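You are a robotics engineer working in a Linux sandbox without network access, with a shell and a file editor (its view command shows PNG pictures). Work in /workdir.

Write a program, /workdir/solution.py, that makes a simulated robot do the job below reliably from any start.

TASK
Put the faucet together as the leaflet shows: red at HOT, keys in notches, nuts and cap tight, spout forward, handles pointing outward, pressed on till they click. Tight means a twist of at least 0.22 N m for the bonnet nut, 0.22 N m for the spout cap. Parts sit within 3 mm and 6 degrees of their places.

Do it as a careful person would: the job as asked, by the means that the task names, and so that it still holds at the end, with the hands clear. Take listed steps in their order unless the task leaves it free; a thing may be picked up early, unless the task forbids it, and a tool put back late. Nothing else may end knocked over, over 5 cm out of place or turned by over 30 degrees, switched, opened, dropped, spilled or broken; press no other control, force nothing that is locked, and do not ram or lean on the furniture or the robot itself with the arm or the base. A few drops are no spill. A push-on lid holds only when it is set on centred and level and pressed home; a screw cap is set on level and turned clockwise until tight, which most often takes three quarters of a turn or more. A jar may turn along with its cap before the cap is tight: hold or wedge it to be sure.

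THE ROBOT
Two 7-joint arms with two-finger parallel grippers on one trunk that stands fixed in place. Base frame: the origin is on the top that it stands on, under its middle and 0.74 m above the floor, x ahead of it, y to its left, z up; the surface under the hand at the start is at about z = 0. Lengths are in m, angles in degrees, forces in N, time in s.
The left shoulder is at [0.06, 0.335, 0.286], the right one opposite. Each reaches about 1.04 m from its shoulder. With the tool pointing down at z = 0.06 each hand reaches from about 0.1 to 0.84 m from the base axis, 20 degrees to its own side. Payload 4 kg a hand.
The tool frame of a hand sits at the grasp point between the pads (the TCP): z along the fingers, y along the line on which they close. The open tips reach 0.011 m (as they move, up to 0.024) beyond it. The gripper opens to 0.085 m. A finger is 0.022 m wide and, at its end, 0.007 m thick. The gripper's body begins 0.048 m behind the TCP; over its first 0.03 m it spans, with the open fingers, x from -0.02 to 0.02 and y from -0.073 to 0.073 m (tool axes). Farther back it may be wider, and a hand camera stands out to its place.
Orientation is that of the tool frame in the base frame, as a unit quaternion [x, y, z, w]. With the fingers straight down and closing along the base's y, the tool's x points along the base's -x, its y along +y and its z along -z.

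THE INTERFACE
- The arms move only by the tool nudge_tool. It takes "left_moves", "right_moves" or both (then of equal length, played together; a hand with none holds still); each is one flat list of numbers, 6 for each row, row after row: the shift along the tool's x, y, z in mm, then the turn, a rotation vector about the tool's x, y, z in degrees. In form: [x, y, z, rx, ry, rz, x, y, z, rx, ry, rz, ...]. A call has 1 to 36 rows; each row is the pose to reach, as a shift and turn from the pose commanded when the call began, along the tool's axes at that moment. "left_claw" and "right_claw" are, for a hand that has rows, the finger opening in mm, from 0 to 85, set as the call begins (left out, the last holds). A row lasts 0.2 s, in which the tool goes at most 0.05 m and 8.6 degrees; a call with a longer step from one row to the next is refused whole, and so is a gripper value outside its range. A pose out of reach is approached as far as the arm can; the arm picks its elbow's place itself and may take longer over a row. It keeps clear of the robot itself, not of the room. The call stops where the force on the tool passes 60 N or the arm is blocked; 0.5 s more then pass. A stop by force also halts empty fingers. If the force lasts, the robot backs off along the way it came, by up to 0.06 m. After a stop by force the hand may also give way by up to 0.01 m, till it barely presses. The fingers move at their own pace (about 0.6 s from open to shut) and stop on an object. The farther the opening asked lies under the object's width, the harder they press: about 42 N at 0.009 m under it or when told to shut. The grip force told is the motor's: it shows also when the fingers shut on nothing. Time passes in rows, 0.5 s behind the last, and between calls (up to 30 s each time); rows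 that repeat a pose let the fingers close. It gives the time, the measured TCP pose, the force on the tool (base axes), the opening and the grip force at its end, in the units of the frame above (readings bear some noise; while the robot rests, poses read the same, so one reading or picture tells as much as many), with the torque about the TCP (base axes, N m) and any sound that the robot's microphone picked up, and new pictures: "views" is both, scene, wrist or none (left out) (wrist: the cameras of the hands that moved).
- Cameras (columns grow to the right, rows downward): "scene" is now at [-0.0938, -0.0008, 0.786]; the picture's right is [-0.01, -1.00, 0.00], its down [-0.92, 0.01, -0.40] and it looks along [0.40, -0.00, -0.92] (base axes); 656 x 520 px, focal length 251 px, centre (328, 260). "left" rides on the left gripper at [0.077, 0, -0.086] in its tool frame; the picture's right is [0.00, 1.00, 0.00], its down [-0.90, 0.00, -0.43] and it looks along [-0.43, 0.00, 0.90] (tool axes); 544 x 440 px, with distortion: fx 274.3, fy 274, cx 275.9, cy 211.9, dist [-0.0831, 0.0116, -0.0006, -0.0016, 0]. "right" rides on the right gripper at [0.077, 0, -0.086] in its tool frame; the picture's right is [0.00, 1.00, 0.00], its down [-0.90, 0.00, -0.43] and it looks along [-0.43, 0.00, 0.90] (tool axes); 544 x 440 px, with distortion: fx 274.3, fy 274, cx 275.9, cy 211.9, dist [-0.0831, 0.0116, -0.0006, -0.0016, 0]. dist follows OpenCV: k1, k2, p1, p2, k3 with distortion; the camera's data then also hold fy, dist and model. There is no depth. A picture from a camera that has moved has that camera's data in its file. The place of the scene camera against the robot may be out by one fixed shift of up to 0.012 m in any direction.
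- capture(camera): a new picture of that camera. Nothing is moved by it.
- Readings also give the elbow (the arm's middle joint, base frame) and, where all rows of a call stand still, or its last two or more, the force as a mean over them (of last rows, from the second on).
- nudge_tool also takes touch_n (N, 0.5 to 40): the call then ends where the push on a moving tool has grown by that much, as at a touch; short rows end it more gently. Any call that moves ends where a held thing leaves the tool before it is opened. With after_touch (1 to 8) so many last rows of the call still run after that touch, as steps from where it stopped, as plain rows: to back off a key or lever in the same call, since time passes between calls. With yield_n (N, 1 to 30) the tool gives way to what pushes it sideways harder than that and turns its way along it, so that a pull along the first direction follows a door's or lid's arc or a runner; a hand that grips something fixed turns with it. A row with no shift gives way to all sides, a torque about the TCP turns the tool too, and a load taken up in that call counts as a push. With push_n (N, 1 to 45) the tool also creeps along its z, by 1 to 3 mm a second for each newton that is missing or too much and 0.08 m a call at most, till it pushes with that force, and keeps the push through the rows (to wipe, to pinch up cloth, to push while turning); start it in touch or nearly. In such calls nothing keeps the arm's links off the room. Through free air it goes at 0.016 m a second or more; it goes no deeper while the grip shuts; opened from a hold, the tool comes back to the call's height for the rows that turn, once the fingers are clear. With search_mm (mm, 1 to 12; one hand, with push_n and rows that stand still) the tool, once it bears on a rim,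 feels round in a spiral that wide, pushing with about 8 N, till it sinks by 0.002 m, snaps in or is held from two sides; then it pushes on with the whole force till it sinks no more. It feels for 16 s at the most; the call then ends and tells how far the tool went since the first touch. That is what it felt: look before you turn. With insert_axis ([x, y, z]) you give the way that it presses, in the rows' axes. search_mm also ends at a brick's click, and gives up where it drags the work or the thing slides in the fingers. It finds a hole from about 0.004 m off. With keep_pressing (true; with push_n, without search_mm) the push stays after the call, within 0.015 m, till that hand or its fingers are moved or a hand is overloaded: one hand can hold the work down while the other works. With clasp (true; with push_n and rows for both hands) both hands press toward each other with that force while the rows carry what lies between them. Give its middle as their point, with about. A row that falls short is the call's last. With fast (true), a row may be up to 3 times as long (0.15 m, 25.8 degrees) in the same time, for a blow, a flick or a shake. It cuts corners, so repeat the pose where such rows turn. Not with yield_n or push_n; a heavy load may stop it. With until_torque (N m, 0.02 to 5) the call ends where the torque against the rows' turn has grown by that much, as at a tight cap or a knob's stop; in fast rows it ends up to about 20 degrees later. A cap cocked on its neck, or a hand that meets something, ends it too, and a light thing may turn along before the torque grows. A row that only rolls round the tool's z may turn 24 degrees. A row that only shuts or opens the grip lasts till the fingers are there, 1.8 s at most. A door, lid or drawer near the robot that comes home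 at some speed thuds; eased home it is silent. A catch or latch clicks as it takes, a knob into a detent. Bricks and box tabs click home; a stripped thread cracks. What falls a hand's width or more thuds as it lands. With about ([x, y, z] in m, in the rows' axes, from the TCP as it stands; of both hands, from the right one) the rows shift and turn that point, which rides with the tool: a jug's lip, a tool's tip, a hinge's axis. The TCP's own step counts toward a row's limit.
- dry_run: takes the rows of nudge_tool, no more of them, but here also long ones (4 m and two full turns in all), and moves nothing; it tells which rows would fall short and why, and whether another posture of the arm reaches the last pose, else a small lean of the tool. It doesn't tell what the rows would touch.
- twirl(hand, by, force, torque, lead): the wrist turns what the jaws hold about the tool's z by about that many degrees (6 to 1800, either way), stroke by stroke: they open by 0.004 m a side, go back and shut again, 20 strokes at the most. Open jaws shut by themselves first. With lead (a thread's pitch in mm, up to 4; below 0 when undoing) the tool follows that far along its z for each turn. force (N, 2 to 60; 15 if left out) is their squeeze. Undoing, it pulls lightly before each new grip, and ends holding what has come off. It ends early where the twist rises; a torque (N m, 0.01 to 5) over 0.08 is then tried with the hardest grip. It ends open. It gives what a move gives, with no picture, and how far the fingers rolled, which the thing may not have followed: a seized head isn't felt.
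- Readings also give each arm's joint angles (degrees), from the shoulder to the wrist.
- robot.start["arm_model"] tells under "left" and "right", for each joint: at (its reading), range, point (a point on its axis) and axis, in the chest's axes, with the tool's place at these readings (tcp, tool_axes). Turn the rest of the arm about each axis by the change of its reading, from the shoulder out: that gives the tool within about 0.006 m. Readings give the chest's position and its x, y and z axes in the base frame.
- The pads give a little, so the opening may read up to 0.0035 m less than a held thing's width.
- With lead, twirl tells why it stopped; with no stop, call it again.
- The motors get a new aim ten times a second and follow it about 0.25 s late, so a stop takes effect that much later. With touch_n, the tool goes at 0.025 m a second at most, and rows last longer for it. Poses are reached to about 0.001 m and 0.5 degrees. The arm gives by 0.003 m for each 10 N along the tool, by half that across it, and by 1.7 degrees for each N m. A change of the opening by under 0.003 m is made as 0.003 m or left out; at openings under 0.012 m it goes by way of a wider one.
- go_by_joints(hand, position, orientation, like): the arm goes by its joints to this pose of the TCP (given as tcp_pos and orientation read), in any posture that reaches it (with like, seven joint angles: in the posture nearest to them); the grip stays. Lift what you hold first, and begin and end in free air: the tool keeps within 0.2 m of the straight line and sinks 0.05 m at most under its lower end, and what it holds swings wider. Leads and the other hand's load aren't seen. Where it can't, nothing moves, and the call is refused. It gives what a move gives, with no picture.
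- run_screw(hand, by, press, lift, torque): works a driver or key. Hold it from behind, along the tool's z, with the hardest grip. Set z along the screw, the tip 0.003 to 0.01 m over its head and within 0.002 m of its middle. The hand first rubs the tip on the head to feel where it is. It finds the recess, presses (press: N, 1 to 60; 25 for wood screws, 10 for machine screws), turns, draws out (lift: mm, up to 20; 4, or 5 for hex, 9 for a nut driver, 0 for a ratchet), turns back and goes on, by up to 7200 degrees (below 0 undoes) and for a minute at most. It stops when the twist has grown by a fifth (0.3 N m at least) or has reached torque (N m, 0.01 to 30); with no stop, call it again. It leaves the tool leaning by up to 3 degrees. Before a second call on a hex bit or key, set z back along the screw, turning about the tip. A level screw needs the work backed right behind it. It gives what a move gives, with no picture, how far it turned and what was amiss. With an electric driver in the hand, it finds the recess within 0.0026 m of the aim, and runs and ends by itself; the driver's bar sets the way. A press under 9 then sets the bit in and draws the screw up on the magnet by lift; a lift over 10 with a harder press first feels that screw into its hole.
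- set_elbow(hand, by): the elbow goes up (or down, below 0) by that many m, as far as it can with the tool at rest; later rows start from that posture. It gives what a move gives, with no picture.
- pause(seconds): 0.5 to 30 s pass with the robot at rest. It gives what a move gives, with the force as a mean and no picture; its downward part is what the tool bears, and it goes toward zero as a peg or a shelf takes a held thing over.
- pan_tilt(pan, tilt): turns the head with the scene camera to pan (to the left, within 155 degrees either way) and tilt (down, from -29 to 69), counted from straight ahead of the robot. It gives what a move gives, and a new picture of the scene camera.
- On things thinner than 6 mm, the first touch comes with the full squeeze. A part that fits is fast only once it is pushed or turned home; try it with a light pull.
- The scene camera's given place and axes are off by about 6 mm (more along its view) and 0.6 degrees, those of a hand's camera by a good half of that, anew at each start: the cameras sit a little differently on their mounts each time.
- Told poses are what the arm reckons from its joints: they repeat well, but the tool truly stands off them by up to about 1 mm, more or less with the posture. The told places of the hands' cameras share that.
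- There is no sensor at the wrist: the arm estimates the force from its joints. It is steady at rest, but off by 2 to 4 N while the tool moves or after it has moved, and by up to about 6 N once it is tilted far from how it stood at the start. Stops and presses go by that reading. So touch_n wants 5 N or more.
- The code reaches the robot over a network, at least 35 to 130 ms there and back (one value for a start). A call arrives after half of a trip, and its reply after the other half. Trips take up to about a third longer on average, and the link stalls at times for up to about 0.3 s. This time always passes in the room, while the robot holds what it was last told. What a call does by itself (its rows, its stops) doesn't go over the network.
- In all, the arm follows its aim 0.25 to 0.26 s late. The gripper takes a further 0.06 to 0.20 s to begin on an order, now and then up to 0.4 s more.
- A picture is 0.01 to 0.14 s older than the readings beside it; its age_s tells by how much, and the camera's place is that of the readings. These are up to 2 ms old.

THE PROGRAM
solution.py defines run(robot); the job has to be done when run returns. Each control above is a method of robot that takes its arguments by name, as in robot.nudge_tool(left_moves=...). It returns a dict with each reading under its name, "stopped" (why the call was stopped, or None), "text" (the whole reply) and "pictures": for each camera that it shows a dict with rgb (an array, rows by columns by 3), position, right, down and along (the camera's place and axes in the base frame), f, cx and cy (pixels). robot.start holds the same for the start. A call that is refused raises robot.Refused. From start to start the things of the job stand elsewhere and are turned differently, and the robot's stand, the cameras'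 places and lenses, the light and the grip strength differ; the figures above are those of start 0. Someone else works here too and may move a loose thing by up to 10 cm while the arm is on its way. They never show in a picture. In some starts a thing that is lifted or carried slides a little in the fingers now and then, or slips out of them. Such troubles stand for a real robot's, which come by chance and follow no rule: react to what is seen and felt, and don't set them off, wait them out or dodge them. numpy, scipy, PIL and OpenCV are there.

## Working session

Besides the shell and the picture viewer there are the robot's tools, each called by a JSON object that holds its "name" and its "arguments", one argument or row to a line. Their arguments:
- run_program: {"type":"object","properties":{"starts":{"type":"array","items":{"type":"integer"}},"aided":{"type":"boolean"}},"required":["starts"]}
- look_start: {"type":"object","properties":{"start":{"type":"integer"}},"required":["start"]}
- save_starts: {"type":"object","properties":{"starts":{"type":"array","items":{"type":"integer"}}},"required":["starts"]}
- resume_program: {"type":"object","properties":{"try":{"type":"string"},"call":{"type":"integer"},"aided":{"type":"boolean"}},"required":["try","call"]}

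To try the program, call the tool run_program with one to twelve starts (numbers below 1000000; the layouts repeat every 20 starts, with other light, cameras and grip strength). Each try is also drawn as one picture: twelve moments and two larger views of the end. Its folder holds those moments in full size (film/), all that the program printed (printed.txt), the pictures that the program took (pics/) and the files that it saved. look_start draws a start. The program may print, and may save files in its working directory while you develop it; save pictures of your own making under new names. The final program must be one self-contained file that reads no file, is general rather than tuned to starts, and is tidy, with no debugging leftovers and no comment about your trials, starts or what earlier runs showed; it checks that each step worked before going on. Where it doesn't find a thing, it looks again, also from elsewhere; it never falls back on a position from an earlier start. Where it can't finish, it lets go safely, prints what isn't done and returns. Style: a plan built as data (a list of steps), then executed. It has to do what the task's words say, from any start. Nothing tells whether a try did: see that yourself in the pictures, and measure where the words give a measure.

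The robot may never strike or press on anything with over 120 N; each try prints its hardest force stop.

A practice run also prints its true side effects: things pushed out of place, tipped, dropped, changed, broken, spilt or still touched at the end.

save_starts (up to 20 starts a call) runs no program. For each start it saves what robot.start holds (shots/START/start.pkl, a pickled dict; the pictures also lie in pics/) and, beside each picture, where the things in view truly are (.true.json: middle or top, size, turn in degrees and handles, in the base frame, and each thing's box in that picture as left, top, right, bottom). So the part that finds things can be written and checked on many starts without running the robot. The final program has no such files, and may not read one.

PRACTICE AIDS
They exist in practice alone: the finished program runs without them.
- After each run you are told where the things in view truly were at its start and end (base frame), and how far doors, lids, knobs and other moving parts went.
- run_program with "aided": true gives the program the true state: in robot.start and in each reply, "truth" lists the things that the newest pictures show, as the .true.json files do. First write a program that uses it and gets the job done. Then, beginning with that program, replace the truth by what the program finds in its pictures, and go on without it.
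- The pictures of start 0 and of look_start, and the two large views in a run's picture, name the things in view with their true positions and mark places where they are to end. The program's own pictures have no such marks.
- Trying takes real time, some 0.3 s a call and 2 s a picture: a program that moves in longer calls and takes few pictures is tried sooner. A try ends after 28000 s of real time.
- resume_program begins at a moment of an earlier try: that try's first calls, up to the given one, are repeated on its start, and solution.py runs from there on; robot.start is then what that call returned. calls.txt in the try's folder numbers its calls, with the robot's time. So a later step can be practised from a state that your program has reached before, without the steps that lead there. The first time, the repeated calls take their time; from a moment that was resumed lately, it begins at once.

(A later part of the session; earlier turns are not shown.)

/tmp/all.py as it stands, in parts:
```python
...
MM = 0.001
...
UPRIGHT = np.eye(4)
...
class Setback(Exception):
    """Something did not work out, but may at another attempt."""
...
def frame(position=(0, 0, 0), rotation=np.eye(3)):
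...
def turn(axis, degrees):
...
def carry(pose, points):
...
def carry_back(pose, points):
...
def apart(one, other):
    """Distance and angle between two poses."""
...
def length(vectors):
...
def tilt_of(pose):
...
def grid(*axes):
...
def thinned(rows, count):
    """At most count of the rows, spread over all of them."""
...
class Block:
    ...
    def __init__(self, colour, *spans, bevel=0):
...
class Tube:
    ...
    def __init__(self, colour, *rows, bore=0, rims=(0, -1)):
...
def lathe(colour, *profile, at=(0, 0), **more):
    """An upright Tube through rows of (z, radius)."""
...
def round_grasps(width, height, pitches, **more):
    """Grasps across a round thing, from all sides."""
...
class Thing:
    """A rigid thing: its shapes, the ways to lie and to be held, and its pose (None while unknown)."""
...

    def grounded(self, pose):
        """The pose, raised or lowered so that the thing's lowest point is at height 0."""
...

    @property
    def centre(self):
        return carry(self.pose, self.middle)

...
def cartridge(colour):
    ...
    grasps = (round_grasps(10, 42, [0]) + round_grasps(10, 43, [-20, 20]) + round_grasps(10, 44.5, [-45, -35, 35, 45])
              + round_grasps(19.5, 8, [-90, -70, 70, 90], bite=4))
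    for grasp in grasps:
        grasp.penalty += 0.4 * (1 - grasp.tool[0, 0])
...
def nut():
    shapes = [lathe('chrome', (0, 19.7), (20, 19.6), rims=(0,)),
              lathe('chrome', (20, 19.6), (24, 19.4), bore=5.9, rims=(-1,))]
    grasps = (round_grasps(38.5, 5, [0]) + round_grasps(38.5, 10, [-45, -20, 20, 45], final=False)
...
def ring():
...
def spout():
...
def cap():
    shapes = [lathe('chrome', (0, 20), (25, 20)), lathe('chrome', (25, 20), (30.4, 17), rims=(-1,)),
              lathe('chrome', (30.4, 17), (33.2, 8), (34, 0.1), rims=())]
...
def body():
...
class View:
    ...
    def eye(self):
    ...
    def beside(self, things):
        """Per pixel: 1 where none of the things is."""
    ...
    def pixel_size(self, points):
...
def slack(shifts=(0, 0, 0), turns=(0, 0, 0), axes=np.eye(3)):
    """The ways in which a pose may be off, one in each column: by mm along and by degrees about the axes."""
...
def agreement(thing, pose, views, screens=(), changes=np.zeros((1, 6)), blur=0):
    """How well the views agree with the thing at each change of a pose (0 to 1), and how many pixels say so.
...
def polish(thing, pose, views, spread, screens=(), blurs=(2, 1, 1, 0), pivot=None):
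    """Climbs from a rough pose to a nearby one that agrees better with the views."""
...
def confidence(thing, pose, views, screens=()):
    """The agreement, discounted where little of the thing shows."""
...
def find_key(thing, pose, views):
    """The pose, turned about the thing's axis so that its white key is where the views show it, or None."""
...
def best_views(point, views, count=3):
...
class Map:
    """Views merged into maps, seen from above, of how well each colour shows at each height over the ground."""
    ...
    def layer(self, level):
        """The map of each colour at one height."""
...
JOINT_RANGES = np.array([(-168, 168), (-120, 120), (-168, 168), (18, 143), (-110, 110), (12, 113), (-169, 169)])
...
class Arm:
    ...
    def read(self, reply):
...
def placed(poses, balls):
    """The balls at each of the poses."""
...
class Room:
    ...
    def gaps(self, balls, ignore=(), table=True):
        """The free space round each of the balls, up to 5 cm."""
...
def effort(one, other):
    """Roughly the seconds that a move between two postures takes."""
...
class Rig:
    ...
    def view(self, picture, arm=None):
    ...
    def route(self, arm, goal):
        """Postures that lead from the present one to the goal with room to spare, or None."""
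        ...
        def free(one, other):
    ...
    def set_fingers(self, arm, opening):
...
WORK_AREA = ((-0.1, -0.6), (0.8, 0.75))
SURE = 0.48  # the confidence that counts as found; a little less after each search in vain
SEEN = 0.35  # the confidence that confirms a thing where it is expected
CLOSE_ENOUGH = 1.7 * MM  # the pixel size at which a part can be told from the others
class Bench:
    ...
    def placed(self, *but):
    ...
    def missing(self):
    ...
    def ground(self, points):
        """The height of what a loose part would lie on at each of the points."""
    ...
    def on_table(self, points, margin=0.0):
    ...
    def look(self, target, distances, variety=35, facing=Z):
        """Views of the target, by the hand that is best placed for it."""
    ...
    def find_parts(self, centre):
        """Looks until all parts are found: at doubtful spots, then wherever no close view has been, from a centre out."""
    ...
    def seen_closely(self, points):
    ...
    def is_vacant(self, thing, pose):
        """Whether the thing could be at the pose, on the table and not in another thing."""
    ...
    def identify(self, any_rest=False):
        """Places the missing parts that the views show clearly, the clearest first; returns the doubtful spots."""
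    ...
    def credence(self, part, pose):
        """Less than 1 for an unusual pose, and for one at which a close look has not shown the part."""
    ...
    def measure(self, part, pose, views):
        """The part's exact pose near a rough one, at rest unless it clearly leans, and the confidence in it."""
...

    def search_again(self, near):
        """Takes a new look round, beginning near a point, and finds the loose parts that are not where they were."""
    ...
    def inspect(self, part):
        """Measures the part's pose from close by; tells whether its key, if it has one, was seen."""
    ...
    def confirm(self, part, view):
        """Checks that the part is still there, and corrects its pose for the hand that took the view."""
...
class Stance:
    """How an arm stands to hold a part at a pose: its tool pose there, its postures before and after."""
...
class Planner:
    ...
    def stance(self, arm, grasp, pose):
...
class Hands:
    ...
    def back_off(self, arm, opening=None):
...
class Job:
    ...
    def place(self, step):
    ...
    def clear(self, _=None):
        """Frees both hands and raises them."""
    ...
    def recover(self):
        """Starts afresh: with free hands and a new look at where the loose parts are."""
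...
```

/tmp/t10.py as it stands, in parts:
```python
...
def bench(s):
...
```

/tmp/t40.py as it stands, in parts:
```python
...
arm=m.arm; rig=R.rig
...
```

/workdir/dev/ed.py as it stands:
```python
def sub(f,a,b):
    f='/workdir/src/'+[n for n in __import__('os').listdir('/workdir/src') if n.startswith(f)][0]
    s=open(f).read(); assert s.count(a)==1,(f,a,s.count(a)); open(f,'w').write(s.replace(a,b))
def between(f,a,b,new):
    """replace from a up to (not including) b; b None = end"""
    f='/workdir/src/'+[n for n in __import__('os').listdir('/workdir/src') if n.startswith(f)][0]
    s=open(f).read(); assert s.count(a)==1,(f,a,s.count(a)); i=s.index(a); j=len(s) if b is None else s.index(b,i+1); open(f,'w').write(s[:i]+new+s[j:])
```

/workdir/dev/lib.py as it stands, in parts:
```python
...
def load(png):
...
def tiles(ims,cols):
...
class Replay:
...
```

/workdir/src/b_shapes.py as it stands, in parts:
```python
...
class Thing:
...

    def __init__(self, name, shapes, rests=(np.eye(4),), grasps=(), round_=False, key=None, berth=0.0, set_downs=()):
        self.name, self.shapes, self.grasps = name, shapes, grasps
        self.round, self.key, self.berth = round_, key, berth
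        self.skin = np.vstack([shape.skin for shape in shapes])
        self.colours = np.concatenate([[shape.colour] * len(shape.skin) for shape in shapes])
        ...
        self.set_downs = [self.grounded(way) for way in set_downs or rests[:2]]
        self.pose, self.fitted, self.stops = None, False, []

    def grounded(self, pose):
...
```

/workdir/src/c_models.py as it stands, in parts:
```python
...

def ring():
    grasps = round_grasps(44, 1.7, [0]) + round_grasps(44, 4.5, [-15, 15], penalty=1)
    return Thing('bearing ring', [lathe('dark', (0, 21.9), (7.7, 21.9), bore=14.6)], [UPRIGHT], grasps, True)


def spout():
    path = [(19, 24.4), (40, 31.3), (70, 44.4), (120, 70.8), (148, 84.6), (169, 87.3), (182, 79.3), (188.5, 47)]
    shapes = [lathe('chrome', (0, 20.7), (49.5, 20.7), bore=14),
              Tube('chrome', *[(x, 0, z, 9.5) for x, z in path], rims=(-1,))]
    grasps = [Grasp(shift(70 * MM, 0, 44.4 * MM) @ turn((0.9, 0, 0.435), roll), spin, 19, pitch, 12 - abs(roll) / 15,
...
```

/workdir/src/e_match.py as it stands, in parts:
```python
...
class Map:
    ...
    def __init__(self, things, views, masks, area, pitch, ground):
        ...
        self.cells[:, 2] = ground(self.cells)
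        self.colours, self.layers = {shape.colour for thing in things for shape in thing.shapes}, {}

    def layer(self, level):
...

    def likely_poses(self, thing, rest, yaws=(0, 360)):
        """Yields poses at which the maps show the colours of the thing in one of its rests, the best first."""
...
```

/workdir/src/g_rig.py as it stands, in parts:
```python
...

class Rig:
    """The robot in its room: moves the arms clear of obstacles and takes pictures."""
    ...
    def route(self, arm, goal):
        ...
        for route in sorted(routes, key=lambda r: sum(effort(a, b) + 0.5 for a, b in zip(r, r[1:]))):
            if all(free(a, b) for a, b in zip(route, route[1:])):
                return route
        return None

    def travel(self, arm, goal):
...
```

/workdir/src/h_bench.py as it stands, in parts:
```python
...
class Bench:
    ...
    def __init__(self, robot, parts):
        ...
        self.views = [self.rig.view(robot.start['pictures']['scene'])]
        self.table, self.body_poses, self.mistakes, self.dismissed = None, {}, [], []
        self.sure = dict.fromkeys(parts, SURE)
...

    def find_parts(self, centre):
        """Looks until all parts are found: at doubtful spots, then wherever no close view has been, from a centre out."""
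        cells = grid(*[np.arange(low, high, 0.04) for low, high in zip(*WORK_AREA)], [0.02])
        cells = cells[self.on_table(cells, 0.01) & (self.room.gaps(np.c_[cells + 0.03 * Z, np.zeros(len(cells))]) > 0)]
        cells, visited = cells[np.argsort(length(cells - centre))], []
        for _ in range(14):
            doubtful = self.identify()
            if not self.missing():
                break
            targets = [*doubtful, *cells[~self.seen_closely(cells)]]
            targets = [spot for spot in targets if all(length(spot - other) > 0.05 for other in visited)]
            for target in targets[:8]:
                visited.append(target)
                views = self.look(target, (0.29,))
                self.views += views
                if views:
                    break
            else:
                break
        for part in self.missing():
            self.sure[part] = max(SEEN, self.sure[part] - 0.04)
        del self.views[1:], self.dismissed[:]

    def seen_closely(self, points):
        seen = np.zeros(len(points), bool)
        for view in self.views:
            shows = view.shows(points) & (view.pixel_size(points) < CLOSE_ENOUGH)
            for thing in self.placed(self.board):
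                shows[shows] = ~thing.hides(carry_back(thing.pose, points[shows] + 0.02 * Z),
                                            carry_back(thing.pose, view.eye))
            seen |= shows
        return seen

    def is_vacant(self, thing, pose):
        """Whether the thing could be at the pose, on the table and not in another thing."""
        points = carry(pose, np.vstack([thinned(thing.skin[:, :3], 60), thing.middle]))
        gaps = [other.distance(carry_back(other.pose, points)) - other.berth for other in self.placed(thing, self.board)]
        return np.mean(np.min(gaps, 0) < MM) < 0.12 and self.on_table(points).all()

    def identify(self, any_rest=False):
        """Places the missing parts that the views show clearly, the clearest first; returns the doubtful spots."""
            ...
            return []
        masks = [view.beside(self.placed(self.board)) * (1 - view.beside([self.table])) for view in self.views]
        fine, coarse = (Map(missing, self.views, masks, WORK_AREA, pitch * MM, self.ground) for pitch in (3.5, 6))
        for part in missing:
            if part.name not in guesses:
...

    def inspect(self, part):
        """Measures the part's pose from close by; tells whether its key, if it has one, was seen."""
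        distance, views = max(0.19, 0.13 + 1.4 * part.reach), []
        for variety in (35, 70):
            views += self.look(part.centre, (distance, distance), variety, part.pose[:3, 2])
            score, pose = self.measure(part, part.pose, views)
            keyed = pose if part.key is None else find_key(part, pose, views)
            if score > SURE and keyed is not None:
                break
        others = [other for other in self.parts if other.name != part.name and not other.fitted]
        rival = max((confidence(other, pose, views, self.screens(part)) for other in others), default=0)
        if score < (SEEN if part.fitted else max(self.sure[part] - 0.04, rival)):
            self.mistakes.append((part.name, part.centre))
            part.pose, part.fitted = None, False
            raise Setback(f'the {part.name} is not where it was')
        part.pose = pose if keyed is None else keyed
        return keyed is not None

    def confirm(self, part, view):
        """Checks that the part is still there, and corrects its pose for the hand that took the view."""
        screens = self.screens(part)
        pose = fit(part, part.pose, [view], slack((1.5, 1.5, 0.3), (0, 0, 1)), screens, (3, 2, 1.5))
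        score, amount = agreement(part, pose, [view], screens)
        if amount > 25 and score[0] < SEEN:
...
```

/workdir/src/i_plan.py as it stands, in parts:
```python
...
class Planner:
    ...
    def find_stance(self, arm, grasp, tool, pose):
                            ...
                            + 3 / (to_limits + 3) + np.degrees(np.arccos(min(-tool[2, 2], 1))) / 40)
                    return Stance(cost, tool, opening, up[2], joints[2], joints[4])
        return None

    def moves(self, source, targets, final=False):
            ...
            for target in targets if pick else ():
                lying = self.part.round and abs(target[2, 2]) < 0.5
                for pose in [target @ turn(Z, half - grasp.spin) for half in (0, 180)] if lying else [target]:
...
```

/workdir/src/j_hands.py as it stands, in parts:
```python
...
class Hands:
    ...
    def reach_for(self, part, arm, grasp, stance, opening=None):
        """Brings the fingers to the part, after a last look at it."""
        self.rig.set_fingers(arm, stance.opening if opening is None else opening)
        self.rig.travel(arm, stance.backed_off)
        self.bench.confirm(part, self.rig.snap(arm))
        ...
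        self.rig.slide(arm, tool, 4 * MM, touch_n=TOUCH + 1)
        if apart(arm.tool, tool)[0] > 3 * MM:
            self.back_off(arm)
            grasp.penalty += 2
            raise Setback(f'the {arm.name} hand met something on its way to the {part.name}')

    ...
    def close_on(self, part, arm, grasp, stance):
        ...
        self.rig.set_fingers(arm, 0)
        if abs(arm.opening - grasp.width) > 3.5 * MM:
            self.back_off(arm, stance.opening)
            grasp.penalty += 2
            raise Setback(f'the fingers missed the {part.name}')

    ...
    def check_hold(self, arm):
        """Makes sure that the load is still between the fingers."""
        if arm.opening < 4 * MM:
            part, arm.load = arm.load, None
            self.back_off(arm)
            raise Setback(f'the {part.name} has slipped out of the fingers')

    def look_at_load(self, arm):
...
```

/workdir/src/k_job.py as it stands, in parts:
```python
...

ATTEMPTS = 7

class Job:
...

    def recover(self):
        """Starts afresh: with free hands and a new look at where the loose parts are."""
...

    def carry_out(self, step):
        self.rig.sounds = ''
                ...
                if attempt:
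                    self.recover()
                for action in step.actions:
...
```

View /tmp/a.png

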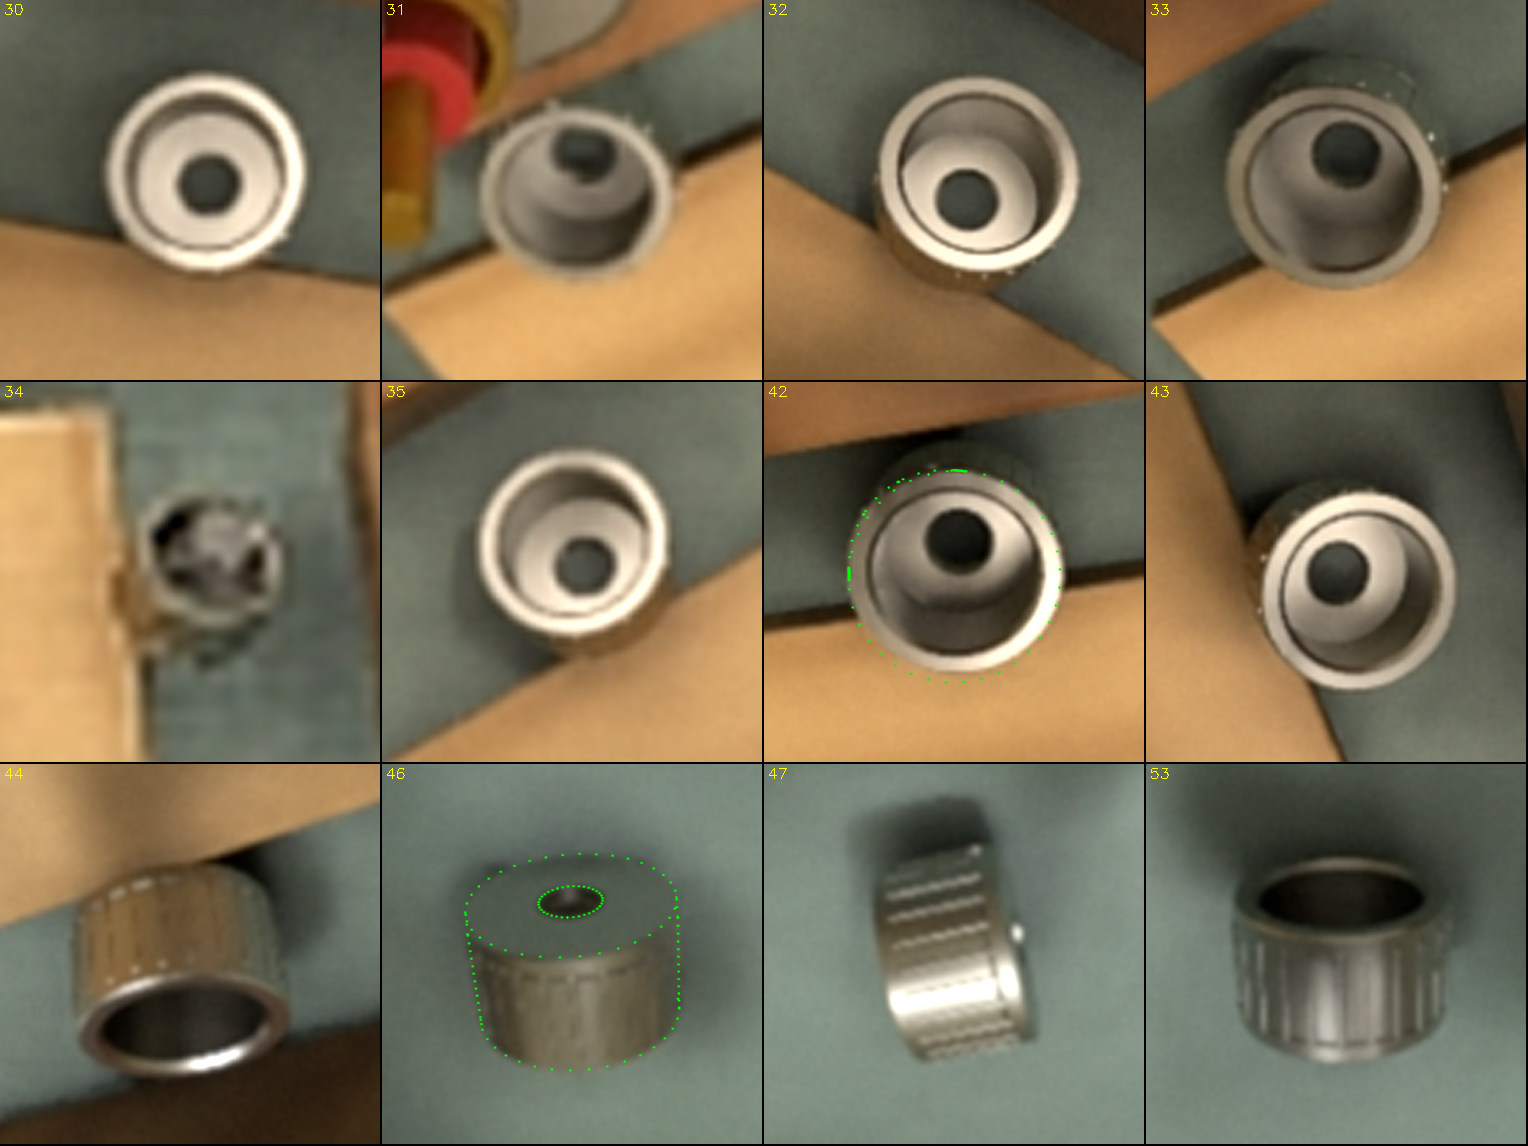

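```bash
cd /workdir && cat > /tmp/e1.py <<'EOF'
exec(open('/workdir/dev/ed.py').read())
sub('c',"""    shapes = [lathe('chrome', (0, 19.7), (20, 19.6), rims=(0,)),
              lathe('chrome', (20, 19.6), (24, 19.4), bore=5.9, rims=(-1,))]""",
"""    shapes = [lathe('chrome', (0, 19.7), (20, 19.6), bore=15.6, rims=(0,)),
              lathe('chrome', (20, 19.6), (24, 19.4), bore=5.9, rims=(-1,)),
              lathe('chrome', (20, 15.6), (21, 15.6), bore=5.9, rims=(0,))]""")
sub('c',"""    shapes = [lathe('chrome', (0, 20), (25, 20)), lathe""","""    shapes = [lathe('chrome', (0, 20), (25, 20), bore=14.3, rims=(0,)), lathe""")
sub('c',"""lathe('chrome', (25, 20), (30.4, 17), rims=(-1,)),""","""lathe('chrome', (25, 20), (30.4, 17)),""")
sub('c',"""              + round_grasps(19.5, 8, [-90, -70, 70, 90], bite=4))""",
"""              + round_grasps(19.5, 8, [-90, -70, 70, 90], bite=4)
              + round_grasps(10, 47, [-90, -70, 70, 90], bite=4, penalty=0.5))""")
sub('b',"""    @property
    def centre(self):""","""    def attitudes(self):
        \"\"\"Poses on the ground, with the middle over the origin, that cover all the ways to be turned.\"\"\"
        for tilt in np.linspace(0, 180, 9 if self.round else 7):
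            around = np.linspace(0, 360, max(1, round(12 * np.sin(np.radians(tilt)))), endpoint=False)
            for yaw, spin in itertools.product(*((around, [0]) if self.round else (range(0, 360, 30), around))):
                yield self.grounded(turn(Z, yaw) @ turn(Y, tilt) @ turn(Z, spin) @ frame(-self.middle))

    @property
    def centre(self):""")
sub('h',"""    def search_again(self, near):""","""    def rummage(self, part, spot, views):
        \"\"\"The confidence in the part's best pose near a spot, in any attitude and on top of whatever is there.\"\"\"
        screens, lean, rough = self.screens(part), min(0.5 / part.reach, 10), []
        places = spot * (1, 1, 0) + grid(*[np.arange(-30, 31, 6) * MM] * 2, [0])
        for attitude in part.attitudes():
            points = places[:, None] + carry(attitude, thinned(part.skin[:, :3], 80))
            heights = (self.ground(points.reshape(-1, 3)).reshape(len(places), -1) - points[..., 2]).max(1)
            shifts = places + heights[:, None] * Z
            scores = agreement(part, frame(shifts.mean(0)) @ attitude, views[:2], (),
                               np.c_[shifts - shifts.mean(0), 0 * shifts], 2)[0]
            rough.append((scores.max(), frame(shifts[np.argmax(scores)]) @ attitude))
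        poses = [pose for _, pose in sorted(rough, key=lambda each: -each[0])]
        for count, scale, blurs in ((len(poses) // 20 + 10, 1, (2, 1)), (8, 0.6, (1, 1, 0))):
            spread = scale * slack((4, 4, 4), (lean, lean, lean))
            poses = [polish(part, pose, views, spread, screens, blurs) for pose in poses[:count]]
            poses.sort(key=lambda pose: -agreement(part, pose, views, screens, blur=blurs[-1])[0][0])
        return max((self.measure(part, pose, views) for pose in poses[:3]), key=lambda result: result[0])

    def search_again(self, near):""")
EOF
python3 /tmp/e1.py; cat > /tmp/t44.py <<'EOF'
exec(open('/workdir/dev/lib.py').read())
def err(R,i,p,pose):
    n={'red handle':'hot handle','blue handle':'cold handle','diverter':'diverter valve'}.get(p.name,p.name)
    c=carry(pose,p.middle); t=min(R.S[i]['truth'][n],key=lambda t:length(c-t['centre'])); return ((c-t['centre'])*1000).round(1),round(tilt_of(pose)),t['tilt'],np.array(t['centre'])
ims=[]
for run,name,ids,spot in (('016_start16','blue h',[128,129],(.52,.45)),('016_start16','blue h',[130,131,134],(.5,.42)),('016_start0','bonnet',[30,31],(.38,-.05)),('016_start0','bonnet',[32,33],(.36,-.08)),('016_start0','bonnet',[46,47],(.2,-.13)),('016_start3','blue c',[18,19],(.44,.03))):
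    R=Replay(run); V=R.views(ids); p=R.part(name); p.pose=None
    t=time.time(); s,pose=R.b.rummage(p,np.r_[spot,0],V); print(run,ids,round(s,2),err(R,ids[-1],p,pose)[:3],round(time.time()-t,1),flush=True)
    p.pose=pose; ims+=[overlay(v,[p],300,pad=1.5) for v in V[:2]]
save('/tmp/a.png',tiles(ims,4))
EOF
python3 /tmp/t44.py
```

```text
016_start16 [128, 129] 0.43 (array([-1.3,  1.1, -1.2]), 100, 102) 12.5
016_start16 [130, 131, 134] 0.58 (array([-0.5,  1.2,  1.4]), 101, 102) 13.3
016_start0 [30, 31] 0.77 (array([-0.2,  0.3, -0.7]), 166, 165) 5.3
016_start0 [32, 33] 0.74 (array([1.2, 0.9, 0.3]), 165, 165) 5.3
016_start0 [46, 47] 0.56 (array([-1.8,  0.6,  0.7]), 90, 90) 4.5
016_start3 [18, 19] 0.66 (array([ 2.2, -0.8, -1.7]), 71, 71) 6.6
```

View /tmp/a.png

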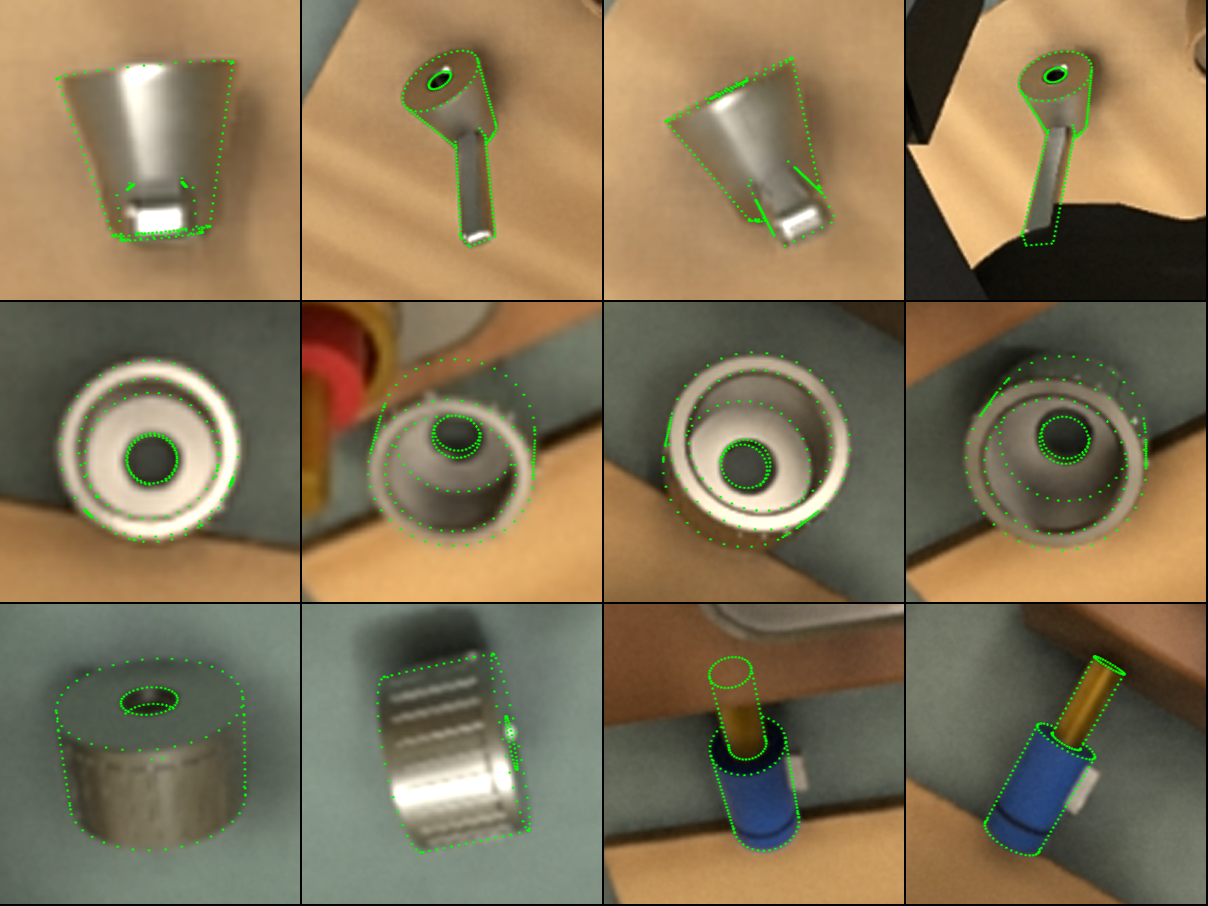

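```bash
cd /workdir && cat > /tmp/t45.py <<'EOF'
exec(open('/workdir/dev/lib.py').read())
def episodes(R):
    out=[]
    for i,S in enumerate(R.S):
        if S['cam']=='scene' and i>5 and i+2<len(R.S): out.append(i)
    return out
ims=[]
for run in ('016_start16','016_start0','016_start9','016_start12','016_start14','016_start6'):
    R=Replay(run)
    for i in episodes(R):
        R.state(i+2)
        if not R.b.missing() or (run=='016_start16' and i>130) or (run=='016_start0' and i>30): continue
        V=R.views([i,i+1,i+2]); b=R.b; b.views=V
        masks=[v.beside(b.placed(b.board))*(1-v.beside([b.table])) for v in V]
        M=Map([nut()],V,masks,WORK_AREA,3.5*MM,b.ground)
        L=np.max([cv2.GaussianBlur(M.layer(k)['chrome'],(0,0),2)[60:-60,60:-60] for k in (1,2,3)],0)
        pk=np.flatnonzero((L==cv2.dilate(L,np.ones((15,15))))&(L>.2)); pk=pk[np.argsort(-L.flat[pk])]
        p=b.missing()[0]; n={'red handle':'hot handle','blue handle':'cold handle','diverter':'diverter valve'}.get(p.name,p.name)
        T=[t['centre'] for j in (i,i+1,i+2) for t in R.S[j]['truth'].get(n,[])]
        print(run,i,p.name,[(round(float(L.flat[k]),2),round(1000*min([length((M.cells[k]-t)[:2]) for t in T]+[9]))) for k in pk[:8]])
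        im=cv2.cvtColor((np.clip(L,0,1)*255).astype(np.uint8),cv2.COLOR_GRAY2RGB)
        for t in T: cv2.circle(im,(int((t[1]+.6)/.0035),int((t[0]+.1)/.0035)),12,(255,0,0))
        ims.append(im[::-1,::-1].copy())
save('/tmp/a.png',tiles(ims,4))
EOF
python3 /tmp/t45.py
```

```text
016_start16 127 blue handle [(0.61, 7), (0.52, 478), (0.49, 921), (0.47, 301), (0.47, 319), (0.47, 605), (0.46, 554), (0.43, 614)]
016_start0 29 bonnet nut [(0.85, 8), (0.53, 418), (0.46, 380), (0.46, 359), (0.46, 443), (0.46, 359), (0.44, 545), (0.44, 467)]
016_start9 25 red cartridge [(0.58, 3), (0.54, 454), (0.53, 448), (0.49, 628), (0.49, 689), (0.47, 395), (0.46, 553), (0.44, 609)]
016_start9 45 bonnet nut [(0.68, 3), (0.53, 435), (0.5, 383), (0.47, 422), (0.47, 513), (0.47, 667), (0.46, 325), (0.46, 327)]
016_start12 176 blue handle [(0.62, 417), (0.58, 478), (0.57, 9), (0.53, 471), (0.5, 211), (0.47, 509), (0.46, 359), (0.46, 577)]
016_start12 182 blue handle [(0.56, 26), (0.47, 595), (0.47, 488), (0.46, 529), (0.46, 514), (0.46, 628), (0.46, 432), (0.46, 482)]
016_start14 20 blue cartridge [(0.61, 9), (0.46, 317), (0.44, 702), (0.42, 169), (0.38, 702), (0.37, 725), (0.36, 713), (0.36, 699)]
016_start14 26 blue cartridge [(0.62, 13), (0.54, 532), (0.48, 634), (0.47, 790), (0.45, 668), (0.44, 709), (0.44, 685), (0.42, 649)]
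016_start14 96 red handle [(0.54, 24), (0.46, 372), (0.45, 655), (0.45, 168), (0.44, 608), (0.44, 571), (0.44, 761), (0.44, 431)]
016_start6 92 red handle [(0.57, 268), (0.57, 262), (0.56, 293), (0.54, 22), (0.49, 416), (0.49, 365), (0.45, 584), (0.42, 217)]
```

View /tmp/a.png

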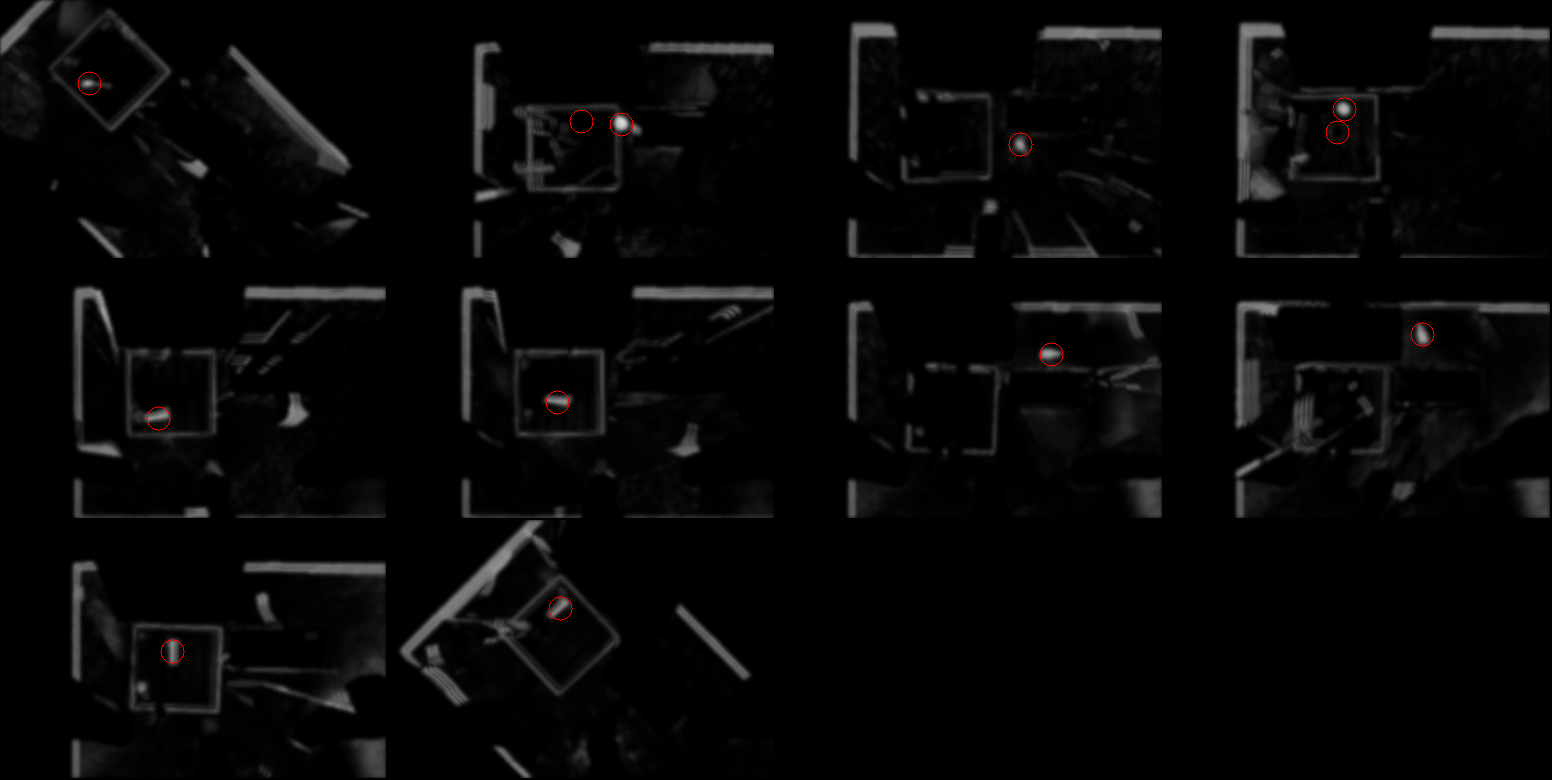

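```bash
cd /workdir && cat > /tmp/e2.py <<'EOF'
exec(open('/workdir/dev/ed.py').read())
# ring: may stand on its rim; both faces are alike
between('c',"def ring():","def spout():",'''def ring():
    grasps = (round_grasps(44, 1.7, [0]) + round_grasps(44, 4.5, [-15, 15], penalty=1)
              + round_grasps(44, 3.9, [-90, -50, 50, 90], bite=4))
    shapes = [lathe('dark', (0, 21.9), (7.7, 21.9), bore=14.6)]
    return Thing('bearing ring', shapes, [UPRIGHT, turn(Y, 90)], grasps, True, set_downs=[UPRIGHT, turn(Y, 40)],
                 reversible=True)


''')
sub('b',"""    def __init__(self, name, shapes, rests=(np.eye(4),), grasps=(), round_=False, key=None, berth=0.0, set_downs=()):
        self.name, self.shapes, self.grasps = name, shapes, grasps
        self.round, self.key, self.berth = round_, key, berth
""","""    def __init__(self, name, shapes, rests=(UPRIGHT,), grasps=(), round_=False, key=None, berth=0.0, set_downs=(),
                 reversible=False):
        self.name, self.shapes, self.grasps = name, shapes, grasps
        self.round, self.key, self.berth, self.reversible = round_, key, berth, reversible
""")
sub('b',"""        self.pose, self.fitted, self.stops = None, False, []
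""","""        self.pose, self.fitted = None, False
        self.lost_at, self.stops, self.approaches = None, [], []
""")
sub('b',"for tilt in np.linspace(0, 180, 9 if self.round else 7):","for tilt in np.arange(0, 91 if self.reversible else 181, 22.5 if self.round else 30):")
# map
sub('e',"""        self.colours, self.layers = {shape.colour for thing in things for shape in thing.shapes}, {}
""","""        self.colours, self.layers = {'chrome'} | {shape.colour for thing in things for shape in thing.shapes}, {}
""")
sub('e',"""    def likely_poses(self, thing""",'''    def blobs(self):
        """The spots at which something shows that is neither table nor wood, and how clearly."""
        shares = np.max([cv2.GaussianBlur(self.layer(level)['chrome'], (0, 0), 2) for level in (1, 2, 3)], 0)
        shares = shares[60:-60, 60:-60].copy()
        peaks = np.flatnonzero((shares == cv2.dilate(shares, np.ones((15, 15)))) & (shares > 0.25))
        return self.cells[peaks] + 0.015 * Z, shares.flat[peaks]

    def likely_poses(self, thing''')
# bench
sub('h',"self.table, self.body_poses, self.mistakes, self.dismissed = None, {}, [], []","self.table, self.body_poses = None, {}\n        self.mistakes, self.dismissed, self.rummaged = [], [], []")
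between('h',"    def find_parts(self, centre):","    def seen_closely",'''    def find_parts(self, centre):
        """Looks until all parts are found: at doubtful spots, then wherever no close view has been, from a centre out."""
        cells = grid(*[np.arange(low, high, 0.04) for low, high in zip(*WORK_AREA)], [0.02])
        cells = cells[self.on_table(cells, 0.01) & (self.room.gaps(np.c_[cells + 0.03 * Z, np.zeros(len(cells))]) > 0)]
        cells, visited = cells[np.argsort(length(cells - centre))], []
        for _ in range(14):
            doubtful, odd = self.identify(), []
            if self.missing():
                odd = self.odd_spots(centre)
                self.search_spots(odd)
            if not self.missing():
                break
            targets = [*doubtful[:1], *odd[:2], *doubtful[1:3], *cells[~self.seen_closely(cells)], *odd]
            targets = [spot for spot in targets if all(length(spot - other) > 0.05 for other in visited)]
            for target in targets[:8]:
                visited.append(target)
                views = self.look(target, (0.27,))
                self.views += views
                if views:
                    break
        for part in self.missing():
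            self.sure[part] = max(SEEN, self.sure[part] - 0.04)
        del self.views[1:], self.dismissed[:], self.rummaged[:]

    def charts(self, *pitches):
        """Maps of what the views show on the table, apart from the known things."""
        masks = [view.beside(self.placed(self.board)) * (1 - view.beside([self.table])) for view in self.views]
        return [Map(self.missing(), self.views, masks, WORK_AREA, pitch * MM, self.ground) for pitch in pitches]

    def odd_spots(self, centre):
        """Where a missing part may lie in some odd way, the likeliest first: where something unknown shows,
        and on or beside the body, where colours do not tell."""
        spots, shares = self.charts(3.5)[0].blobs()
        on_body = carry(self.body.pose, grid([-0.06, 0, 0.06], np.arange(-0.15, 0.16, 0.06), [0.06]))
        spots, shares = np.vstack([spots, on_body]), np.r_[shares, np.full(len(on_body), 0.3)]
        spots = spots[np.argsort(0.5 * length((spots - centre)[:, :2]) - shares)]
        return spots[self.on_table(spots, 0.035)]

    def search_spots(self, spots):
        """Searches the first few spots of which there are new close views for the missing parts."""
        before = len(self.rummaged)
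        for spot in spots:
            parts = list({part.name: part for part in self.missing()}.values())
            views = [view for view in best_views(spot, self.views) if view.pixel_size(spot) < CLOSE_ENOUGH]
            earlier = [used for other, used in self.rummaged if length(spot - other) < 0.02]
            if not parts or (len(self.rummaged) - before) * len(parts) >= 3:
                return
            if len(views) > 1 and len(earlier) < 2 and not any(views[0] in used for used in earlier):
                self.rummaged.append((spot, views))
                score, pose, part = max(((*self.rummage(part, spot, views), part) for part in parts),
                                        key=lambda result: result[0])
                if score * self.credence(part, pose) > self.sure[part] and self.is_vacant(part, pose):
                    part.pose = pose

''')
sub('h',"""        masks = [view.beside(self.placed(self.board)) * (1 - view.beside([self.table])) for view in self.views]
        fine, coarse = (Map(missing, self.views, masks, WORK_AREA, pitch * MM, self.ground) for pitch in (3.5, 6))
""","""        fine, coarse = self.charts(3.5, 6)
""")
sub('h',"""        gaps = [other.distance(carry_back(other.pose, points)) - other.berth for other in self.placed(thing, self.board)]
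""","""        gaps = [other.distance(carry_back(other.pose, points)) - other.berth + 2.5 * MM * (other is self.body)
                for other in self.placed(thing, self.board)]
""")
between('h',"    def inspect(self, part):","    def confirm(",'''    def inspect(self, part):
        """Measures the part's pose from close by; tells whether its key, if it has one, was seen."""
        distance, views = max(0.19, 0.13 + 1.4 * part.reach), []
        for variety in (35, 70):
            views += self.look(part.centre, (distance, distance), variety, part.pose[:3, 2])
            score, pose = self.measure(part, part.pose, views)
            if not part.fitted and score < (0.65 if part.round else SURE):
                other_score, other_pose = self.rummage(part, part.centre, views[::-1])
                if other_score > score + 0.04 and self.is_vacant(part, other_pose):
                    score, pose = other_score, other_pose
            keyed = pose if part.key is None else None if part.fitted else find_key(part, pose, views)
            if score > SURE and (keyed is not None or part.fitted):
                break
        others = [other for other in self.parts if other.name != part.name and not other.fitted]
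        rival = max((confidence(other, pose, views, self.screens(part)) for other in others), default=0)
        if score < (SEEN if part.fitted else max(self.sure[part] - 0.04, rival)):
            self.mistakes.append((part.name, part.centre))
            part.pose, part.fitted = None, False
            raise Setback(f'the {part.name} is not where it was')
        part.pose = pose if keyed is None else keyed
        return keyed is not None

''')
# routes
sub('g',"""            if all(free(a, b) for a, b in zip(route, route[1:])):
                return route
        return None
""","""            if all(free(a, b) for a, b in zip(route, route[1:])):
                return route
        return roundabout(start, goal, free) if ends[1] > needed else None
""")
sub('g',"""class Rig:""",'''def roundabout(start, goal, free):
    """A route by way of random postures, grown from both ends until they meet; or None."""
    random, trees = np.random.default_rng(0), ([[start]], [[goal]])
    for _ in range(200):
        via = start + (goal - start) * random.uniform(-0.3, 1.3, 7) + random.normal(0, 12, 7)
        via, links = np.clip(via, JOINT_RANGES[:, 0] + 3, JOINT_RANGES[:, 1] - 3), []
        for tree in trees:
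            way = min(tree, key=lambda way: effort(way[-1], via) + 0.3 * len(way))
            if free(way[-1], via):
                tree.append(way + [via])
                links.append(way)
        if len(links) == 2:
            return links[0] + [via] + links[1][::-1]
    return None


class Rig:''')
# planner: approaches that were tried
sub('i',"""                    return Stance(cost, tool, opening, up[2], joints[2], joints[4])
        return None
""",'''                    return Stance(cost + self.staleness(tool), tool, opening, up[2], joints[2], joints[4])
        return None

    def staleness(self, tool):
        """A penalty for being like the earlier approaches to the part, which have not settled the matter."""
        unlike = np.array([apart(tool @ flip, earlier) for earlier in self.part.approaches
                           for flip in (UPRIGHT, turn(Z, 180))]).reshape(-1, 2) / (0.015, 30)
        return 3 * np.exp(-length(unlike) ** 2).sum()
''')
sub('i',"lying = self.part.round and abs(target[2, 2]) < 0.5","lying = self.part.round and abs(target[2, 2]) < 0.9")
sub('j',"""        self.rig.set_fingers(arm, stance.opening if opening is None else opening)
        self.rig.travel""","""        part.approaches.append(stance.tool)
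        self.rig.set_fingers(arm, stance.opening if opening is None else opening)
        self.rig.travel""")
sub('j',"""        if apart(arm.tool, tool)[0] > 3 * MM:
            self.back_off(arm)
            grasp.penalty += 2
""","""        if apart(arm.tool, tool)[0] > 7 * MM:
            self.back_off(arm)
""")
sub('j',"""        if abs(arm.opening - grasp.width) > 3.5 * MM:
            self.back_off(arm, stance.opening)
            grasp.penalty += 2
""","""        if not -3.5 * MM < arm.opening - grasp.width < 4.5 * MM:
            self.back_off(arm, stance.opening)
""")
sub('j',"""            part, arm.load = arm.load, None
            self.back_off(arm)
""","""            part, arm.load = arm.load, None
            part.lost_at = arm.tool @ arm.grip
            self.back_off(arm)
""")
sub('j',"""        if arm.opening < 4 * MM:
            arm.load = None
""","""        if arm.opening < 4 * MM:
            arm.load.lost_at, arm.load = arm.tool @ arm.grip, None
""")
between('k',"    def recover(self):","    def carry_out",'''    def recover(self, step):
        """Starts afresh: with free hands and a new look at where the loose parts are.
        A part that was lost right over its socket is first looked for in it."""
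        near = min(self.rig.arms, key=lambda arm: arm.tool[2, 3]).tool[:3, 3]
        self.clear()
        for part in self.bench.missing():
            if part.lost_at is not None:
                near, lost_at, part.lost_at = carry(part.lost_at, part.middle), part.lost_at, None
                if length((lost_at - self.place(step))[:2, 3]) < 8 * MM:
                    part.pose, part.fitted = self.place(step), True
        if self.surveyed:
            self.bench.search_again(near)

''')
sub('k',"                    self.recover()","                    self.recover(step)")
sub('k',"ATTEMPTS = 7","ATTEMPTS = 10")
EOF
python3 /tmp/e2.py && python3 /tmp/t40.py | head -12; cat /tmp/t15.py /tmp/t22.py
```

```text
[[ 0.48  0.13 -0.87  0.21]
 [-0.84 -0.22 -0.5  -0.14]
 [-0.26  0.97  0.    0.02]
 [ 0.    0.    0.    1.  ]] left [-71.2  47.1  -0.8  72.5  -2.5  75.  -10.6]
1.4103689193725586 left [-89.7   60.44 -25.    78.75  58.44  86.87   7.97] [-85.83  59.44 -25.    82.78  60.74  83.99   7.68] [ -85.6    54.91  -25.     96.84   69.84   72.79 -151.84]
other [ -0.7 -12.   -1.4  45.    1.1 110.1  61.6] walls [array([ 1.  , -0.  , -0.  ,  0.64]), array([0.  , 1.  , 0.  , 0.44])]
[0.05 0.02] [0.02]
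[array([-71.52,  47.67,  -0.8 ,  71.36,  -2.51,  75.57, -10.87]), array([-70.9 ,  39.44, -22.74,  86.39,   9.56,  70.9 , -26.73]), array([-74.21,  52.27, -50.68,  84.87,  20.06,  69.85,   5.71]), array([-89.7 ,  60.44, -25.  ,  78.75,  58.44,  86.87,   7.97])]
robot 22.5 64 79
faucet body 106.4 28 79
board 88.3 0 79
leaflet 273.3 28 79
import sys; sys.path.insert(0,'/tmp')
from t13 import *
GO={'red cartridge':(SEAT_Y,72,-90),'blue cartridge':(-SEAT_Y,72,90),'diverter':(0,114,0),'bearing ring':(0,86,0),'spout':(0,80,180),'spout cap':(0,134,0),'red handle':(SEAT_Y,114.7,90),'blue handle':(-SEAT_Y,114.7,-90)}
ONLY=[(0,'blue '),(1,'spout'),(1,'blue '),(3,'blue '),(9,'red c'),(14,'beari'),(14,'blue '),(10,'beari'),(13,'beari'),(4,'beari'),(8,'beari'),(7,'spout'),(18,'spout'),(3,'spout'),(0,'spout')]
def tb(s):
    W=world(s); b=Bench(Fake(s),parts()); B=named(W,'faucet body').pose; b.body.pose=B; b.board.pose=named(W,'board').pose; b.leaflet.pose=named(W,'leaflet').pose
    b.table=Thing('table',[Block('table',(-500,300),(-900,700),(-1,0))]); b.table.pose=B
    b.room.walls=[np.r_[B[:3,i],B[:3,i]@B[:3,3]+d] for i,d in ((0,.295),(1,.695))]
    f=[x for x in (s,s+20) if os.path.exists(f'/tmp/poses{x}.pkl')]; P=pickle.load(open(f'/tmp/poses{f[0]}.pkl','rb')) if f else [None]*10
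    for t,p in zip(b.parts,P):
        tr=[x for x in W if x.name==t.name and not hasattr(x,'used')]
        if tr:
            tr[0].used=1; t.pose=p if p is not None and tr[0].true['tilt'] else b.at_rest(t,tr[0].pose)
            if s==0 and t.name=='blue handle': t.pose=frame([.1,.17,0])@turn(Z,90)@shift(-.027,-.017)@t.rests[2]
        elif t.name=='diverter': t.pose=frame([.095,0,0] if s==0 else [.11,.02,0])
    return b
if __name__=='__main__':
  for s in map(int,sys.argv[1:]):
    b=tb(s); print(s,end=' '); T0=time.time(); P=b.parts
    for t,y in [(P[3],0),(P[4],0),(P[6],SEAT_Y),(P[7],-SEAT_Y),(P[9],0),(P[8],0),(P[0],0),(P[5],0),(P[1],0),(P[2],0)]:
        y,z,yaw=GO.get(t.name,(y,92,0)); goal=b.body.pose@shift(0,y*MM,z*MM)@turn(Z,yaw); o=''
        if len(ONLY) and (s,t.name[:5]) not in ONLY and t.name!='diverter': t.pose=goal; continue
        if t.pose is None: print(t.name,'unknown',end=' | '); continue
        try:
            for k in range(4):
                m=Planner(b,t).next_move(goal)
                if not m: raise Setback()
                o+=f'{m.arm.name[0].upper()}{m.cost:.0f}'+(' ' if m.final else f'>{tilt_of(m.target):.0f} '); t.pose=b.at_rest(t,m.target)
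                if m.final: break
        except Setback as e: o+='FAIL'
        t.pose=goal; print(t.name[:3],o,end='| ')
    print(round(time.time()-T0),flush=True)
import sys,resource; sys.path.insert(0,'/workdir/dev')
from lib import *
import cProfile,pstats
R=Replay('015_start0'); b=R.b; V=R.views(list(range(0,11)),25); b.views=V
b.easel.pose=b.leaflet.pose@invert(b.leaflet.rests[0])
for p in b.parts: p.pose=None
og=Bench.guess
def g(s,part,chart,any_rest):
    t0=time.time(); G=og(s,part,chart,any_rest); print(part.name,any_rest,round(time.time()-t0,1),[(round(float(a),2),*(carry(p,part.middle)[:2]*1000).round().astype(int).tolist(),round(tilt_of(p))) for a,p in sorted(G,key=lambda g:-g[0])[:4]]); return G
Bench.guess=g
pr=cProfile.Profile(); pr.enable(); b.identify(); pr.disable()
print([p.name for p in b.missing()],time.process_time(),resource.getrusage(0).ru_maxrss//1024)
pstats.Stats(pr).sort_stats('tottime').print_stats(12)
```

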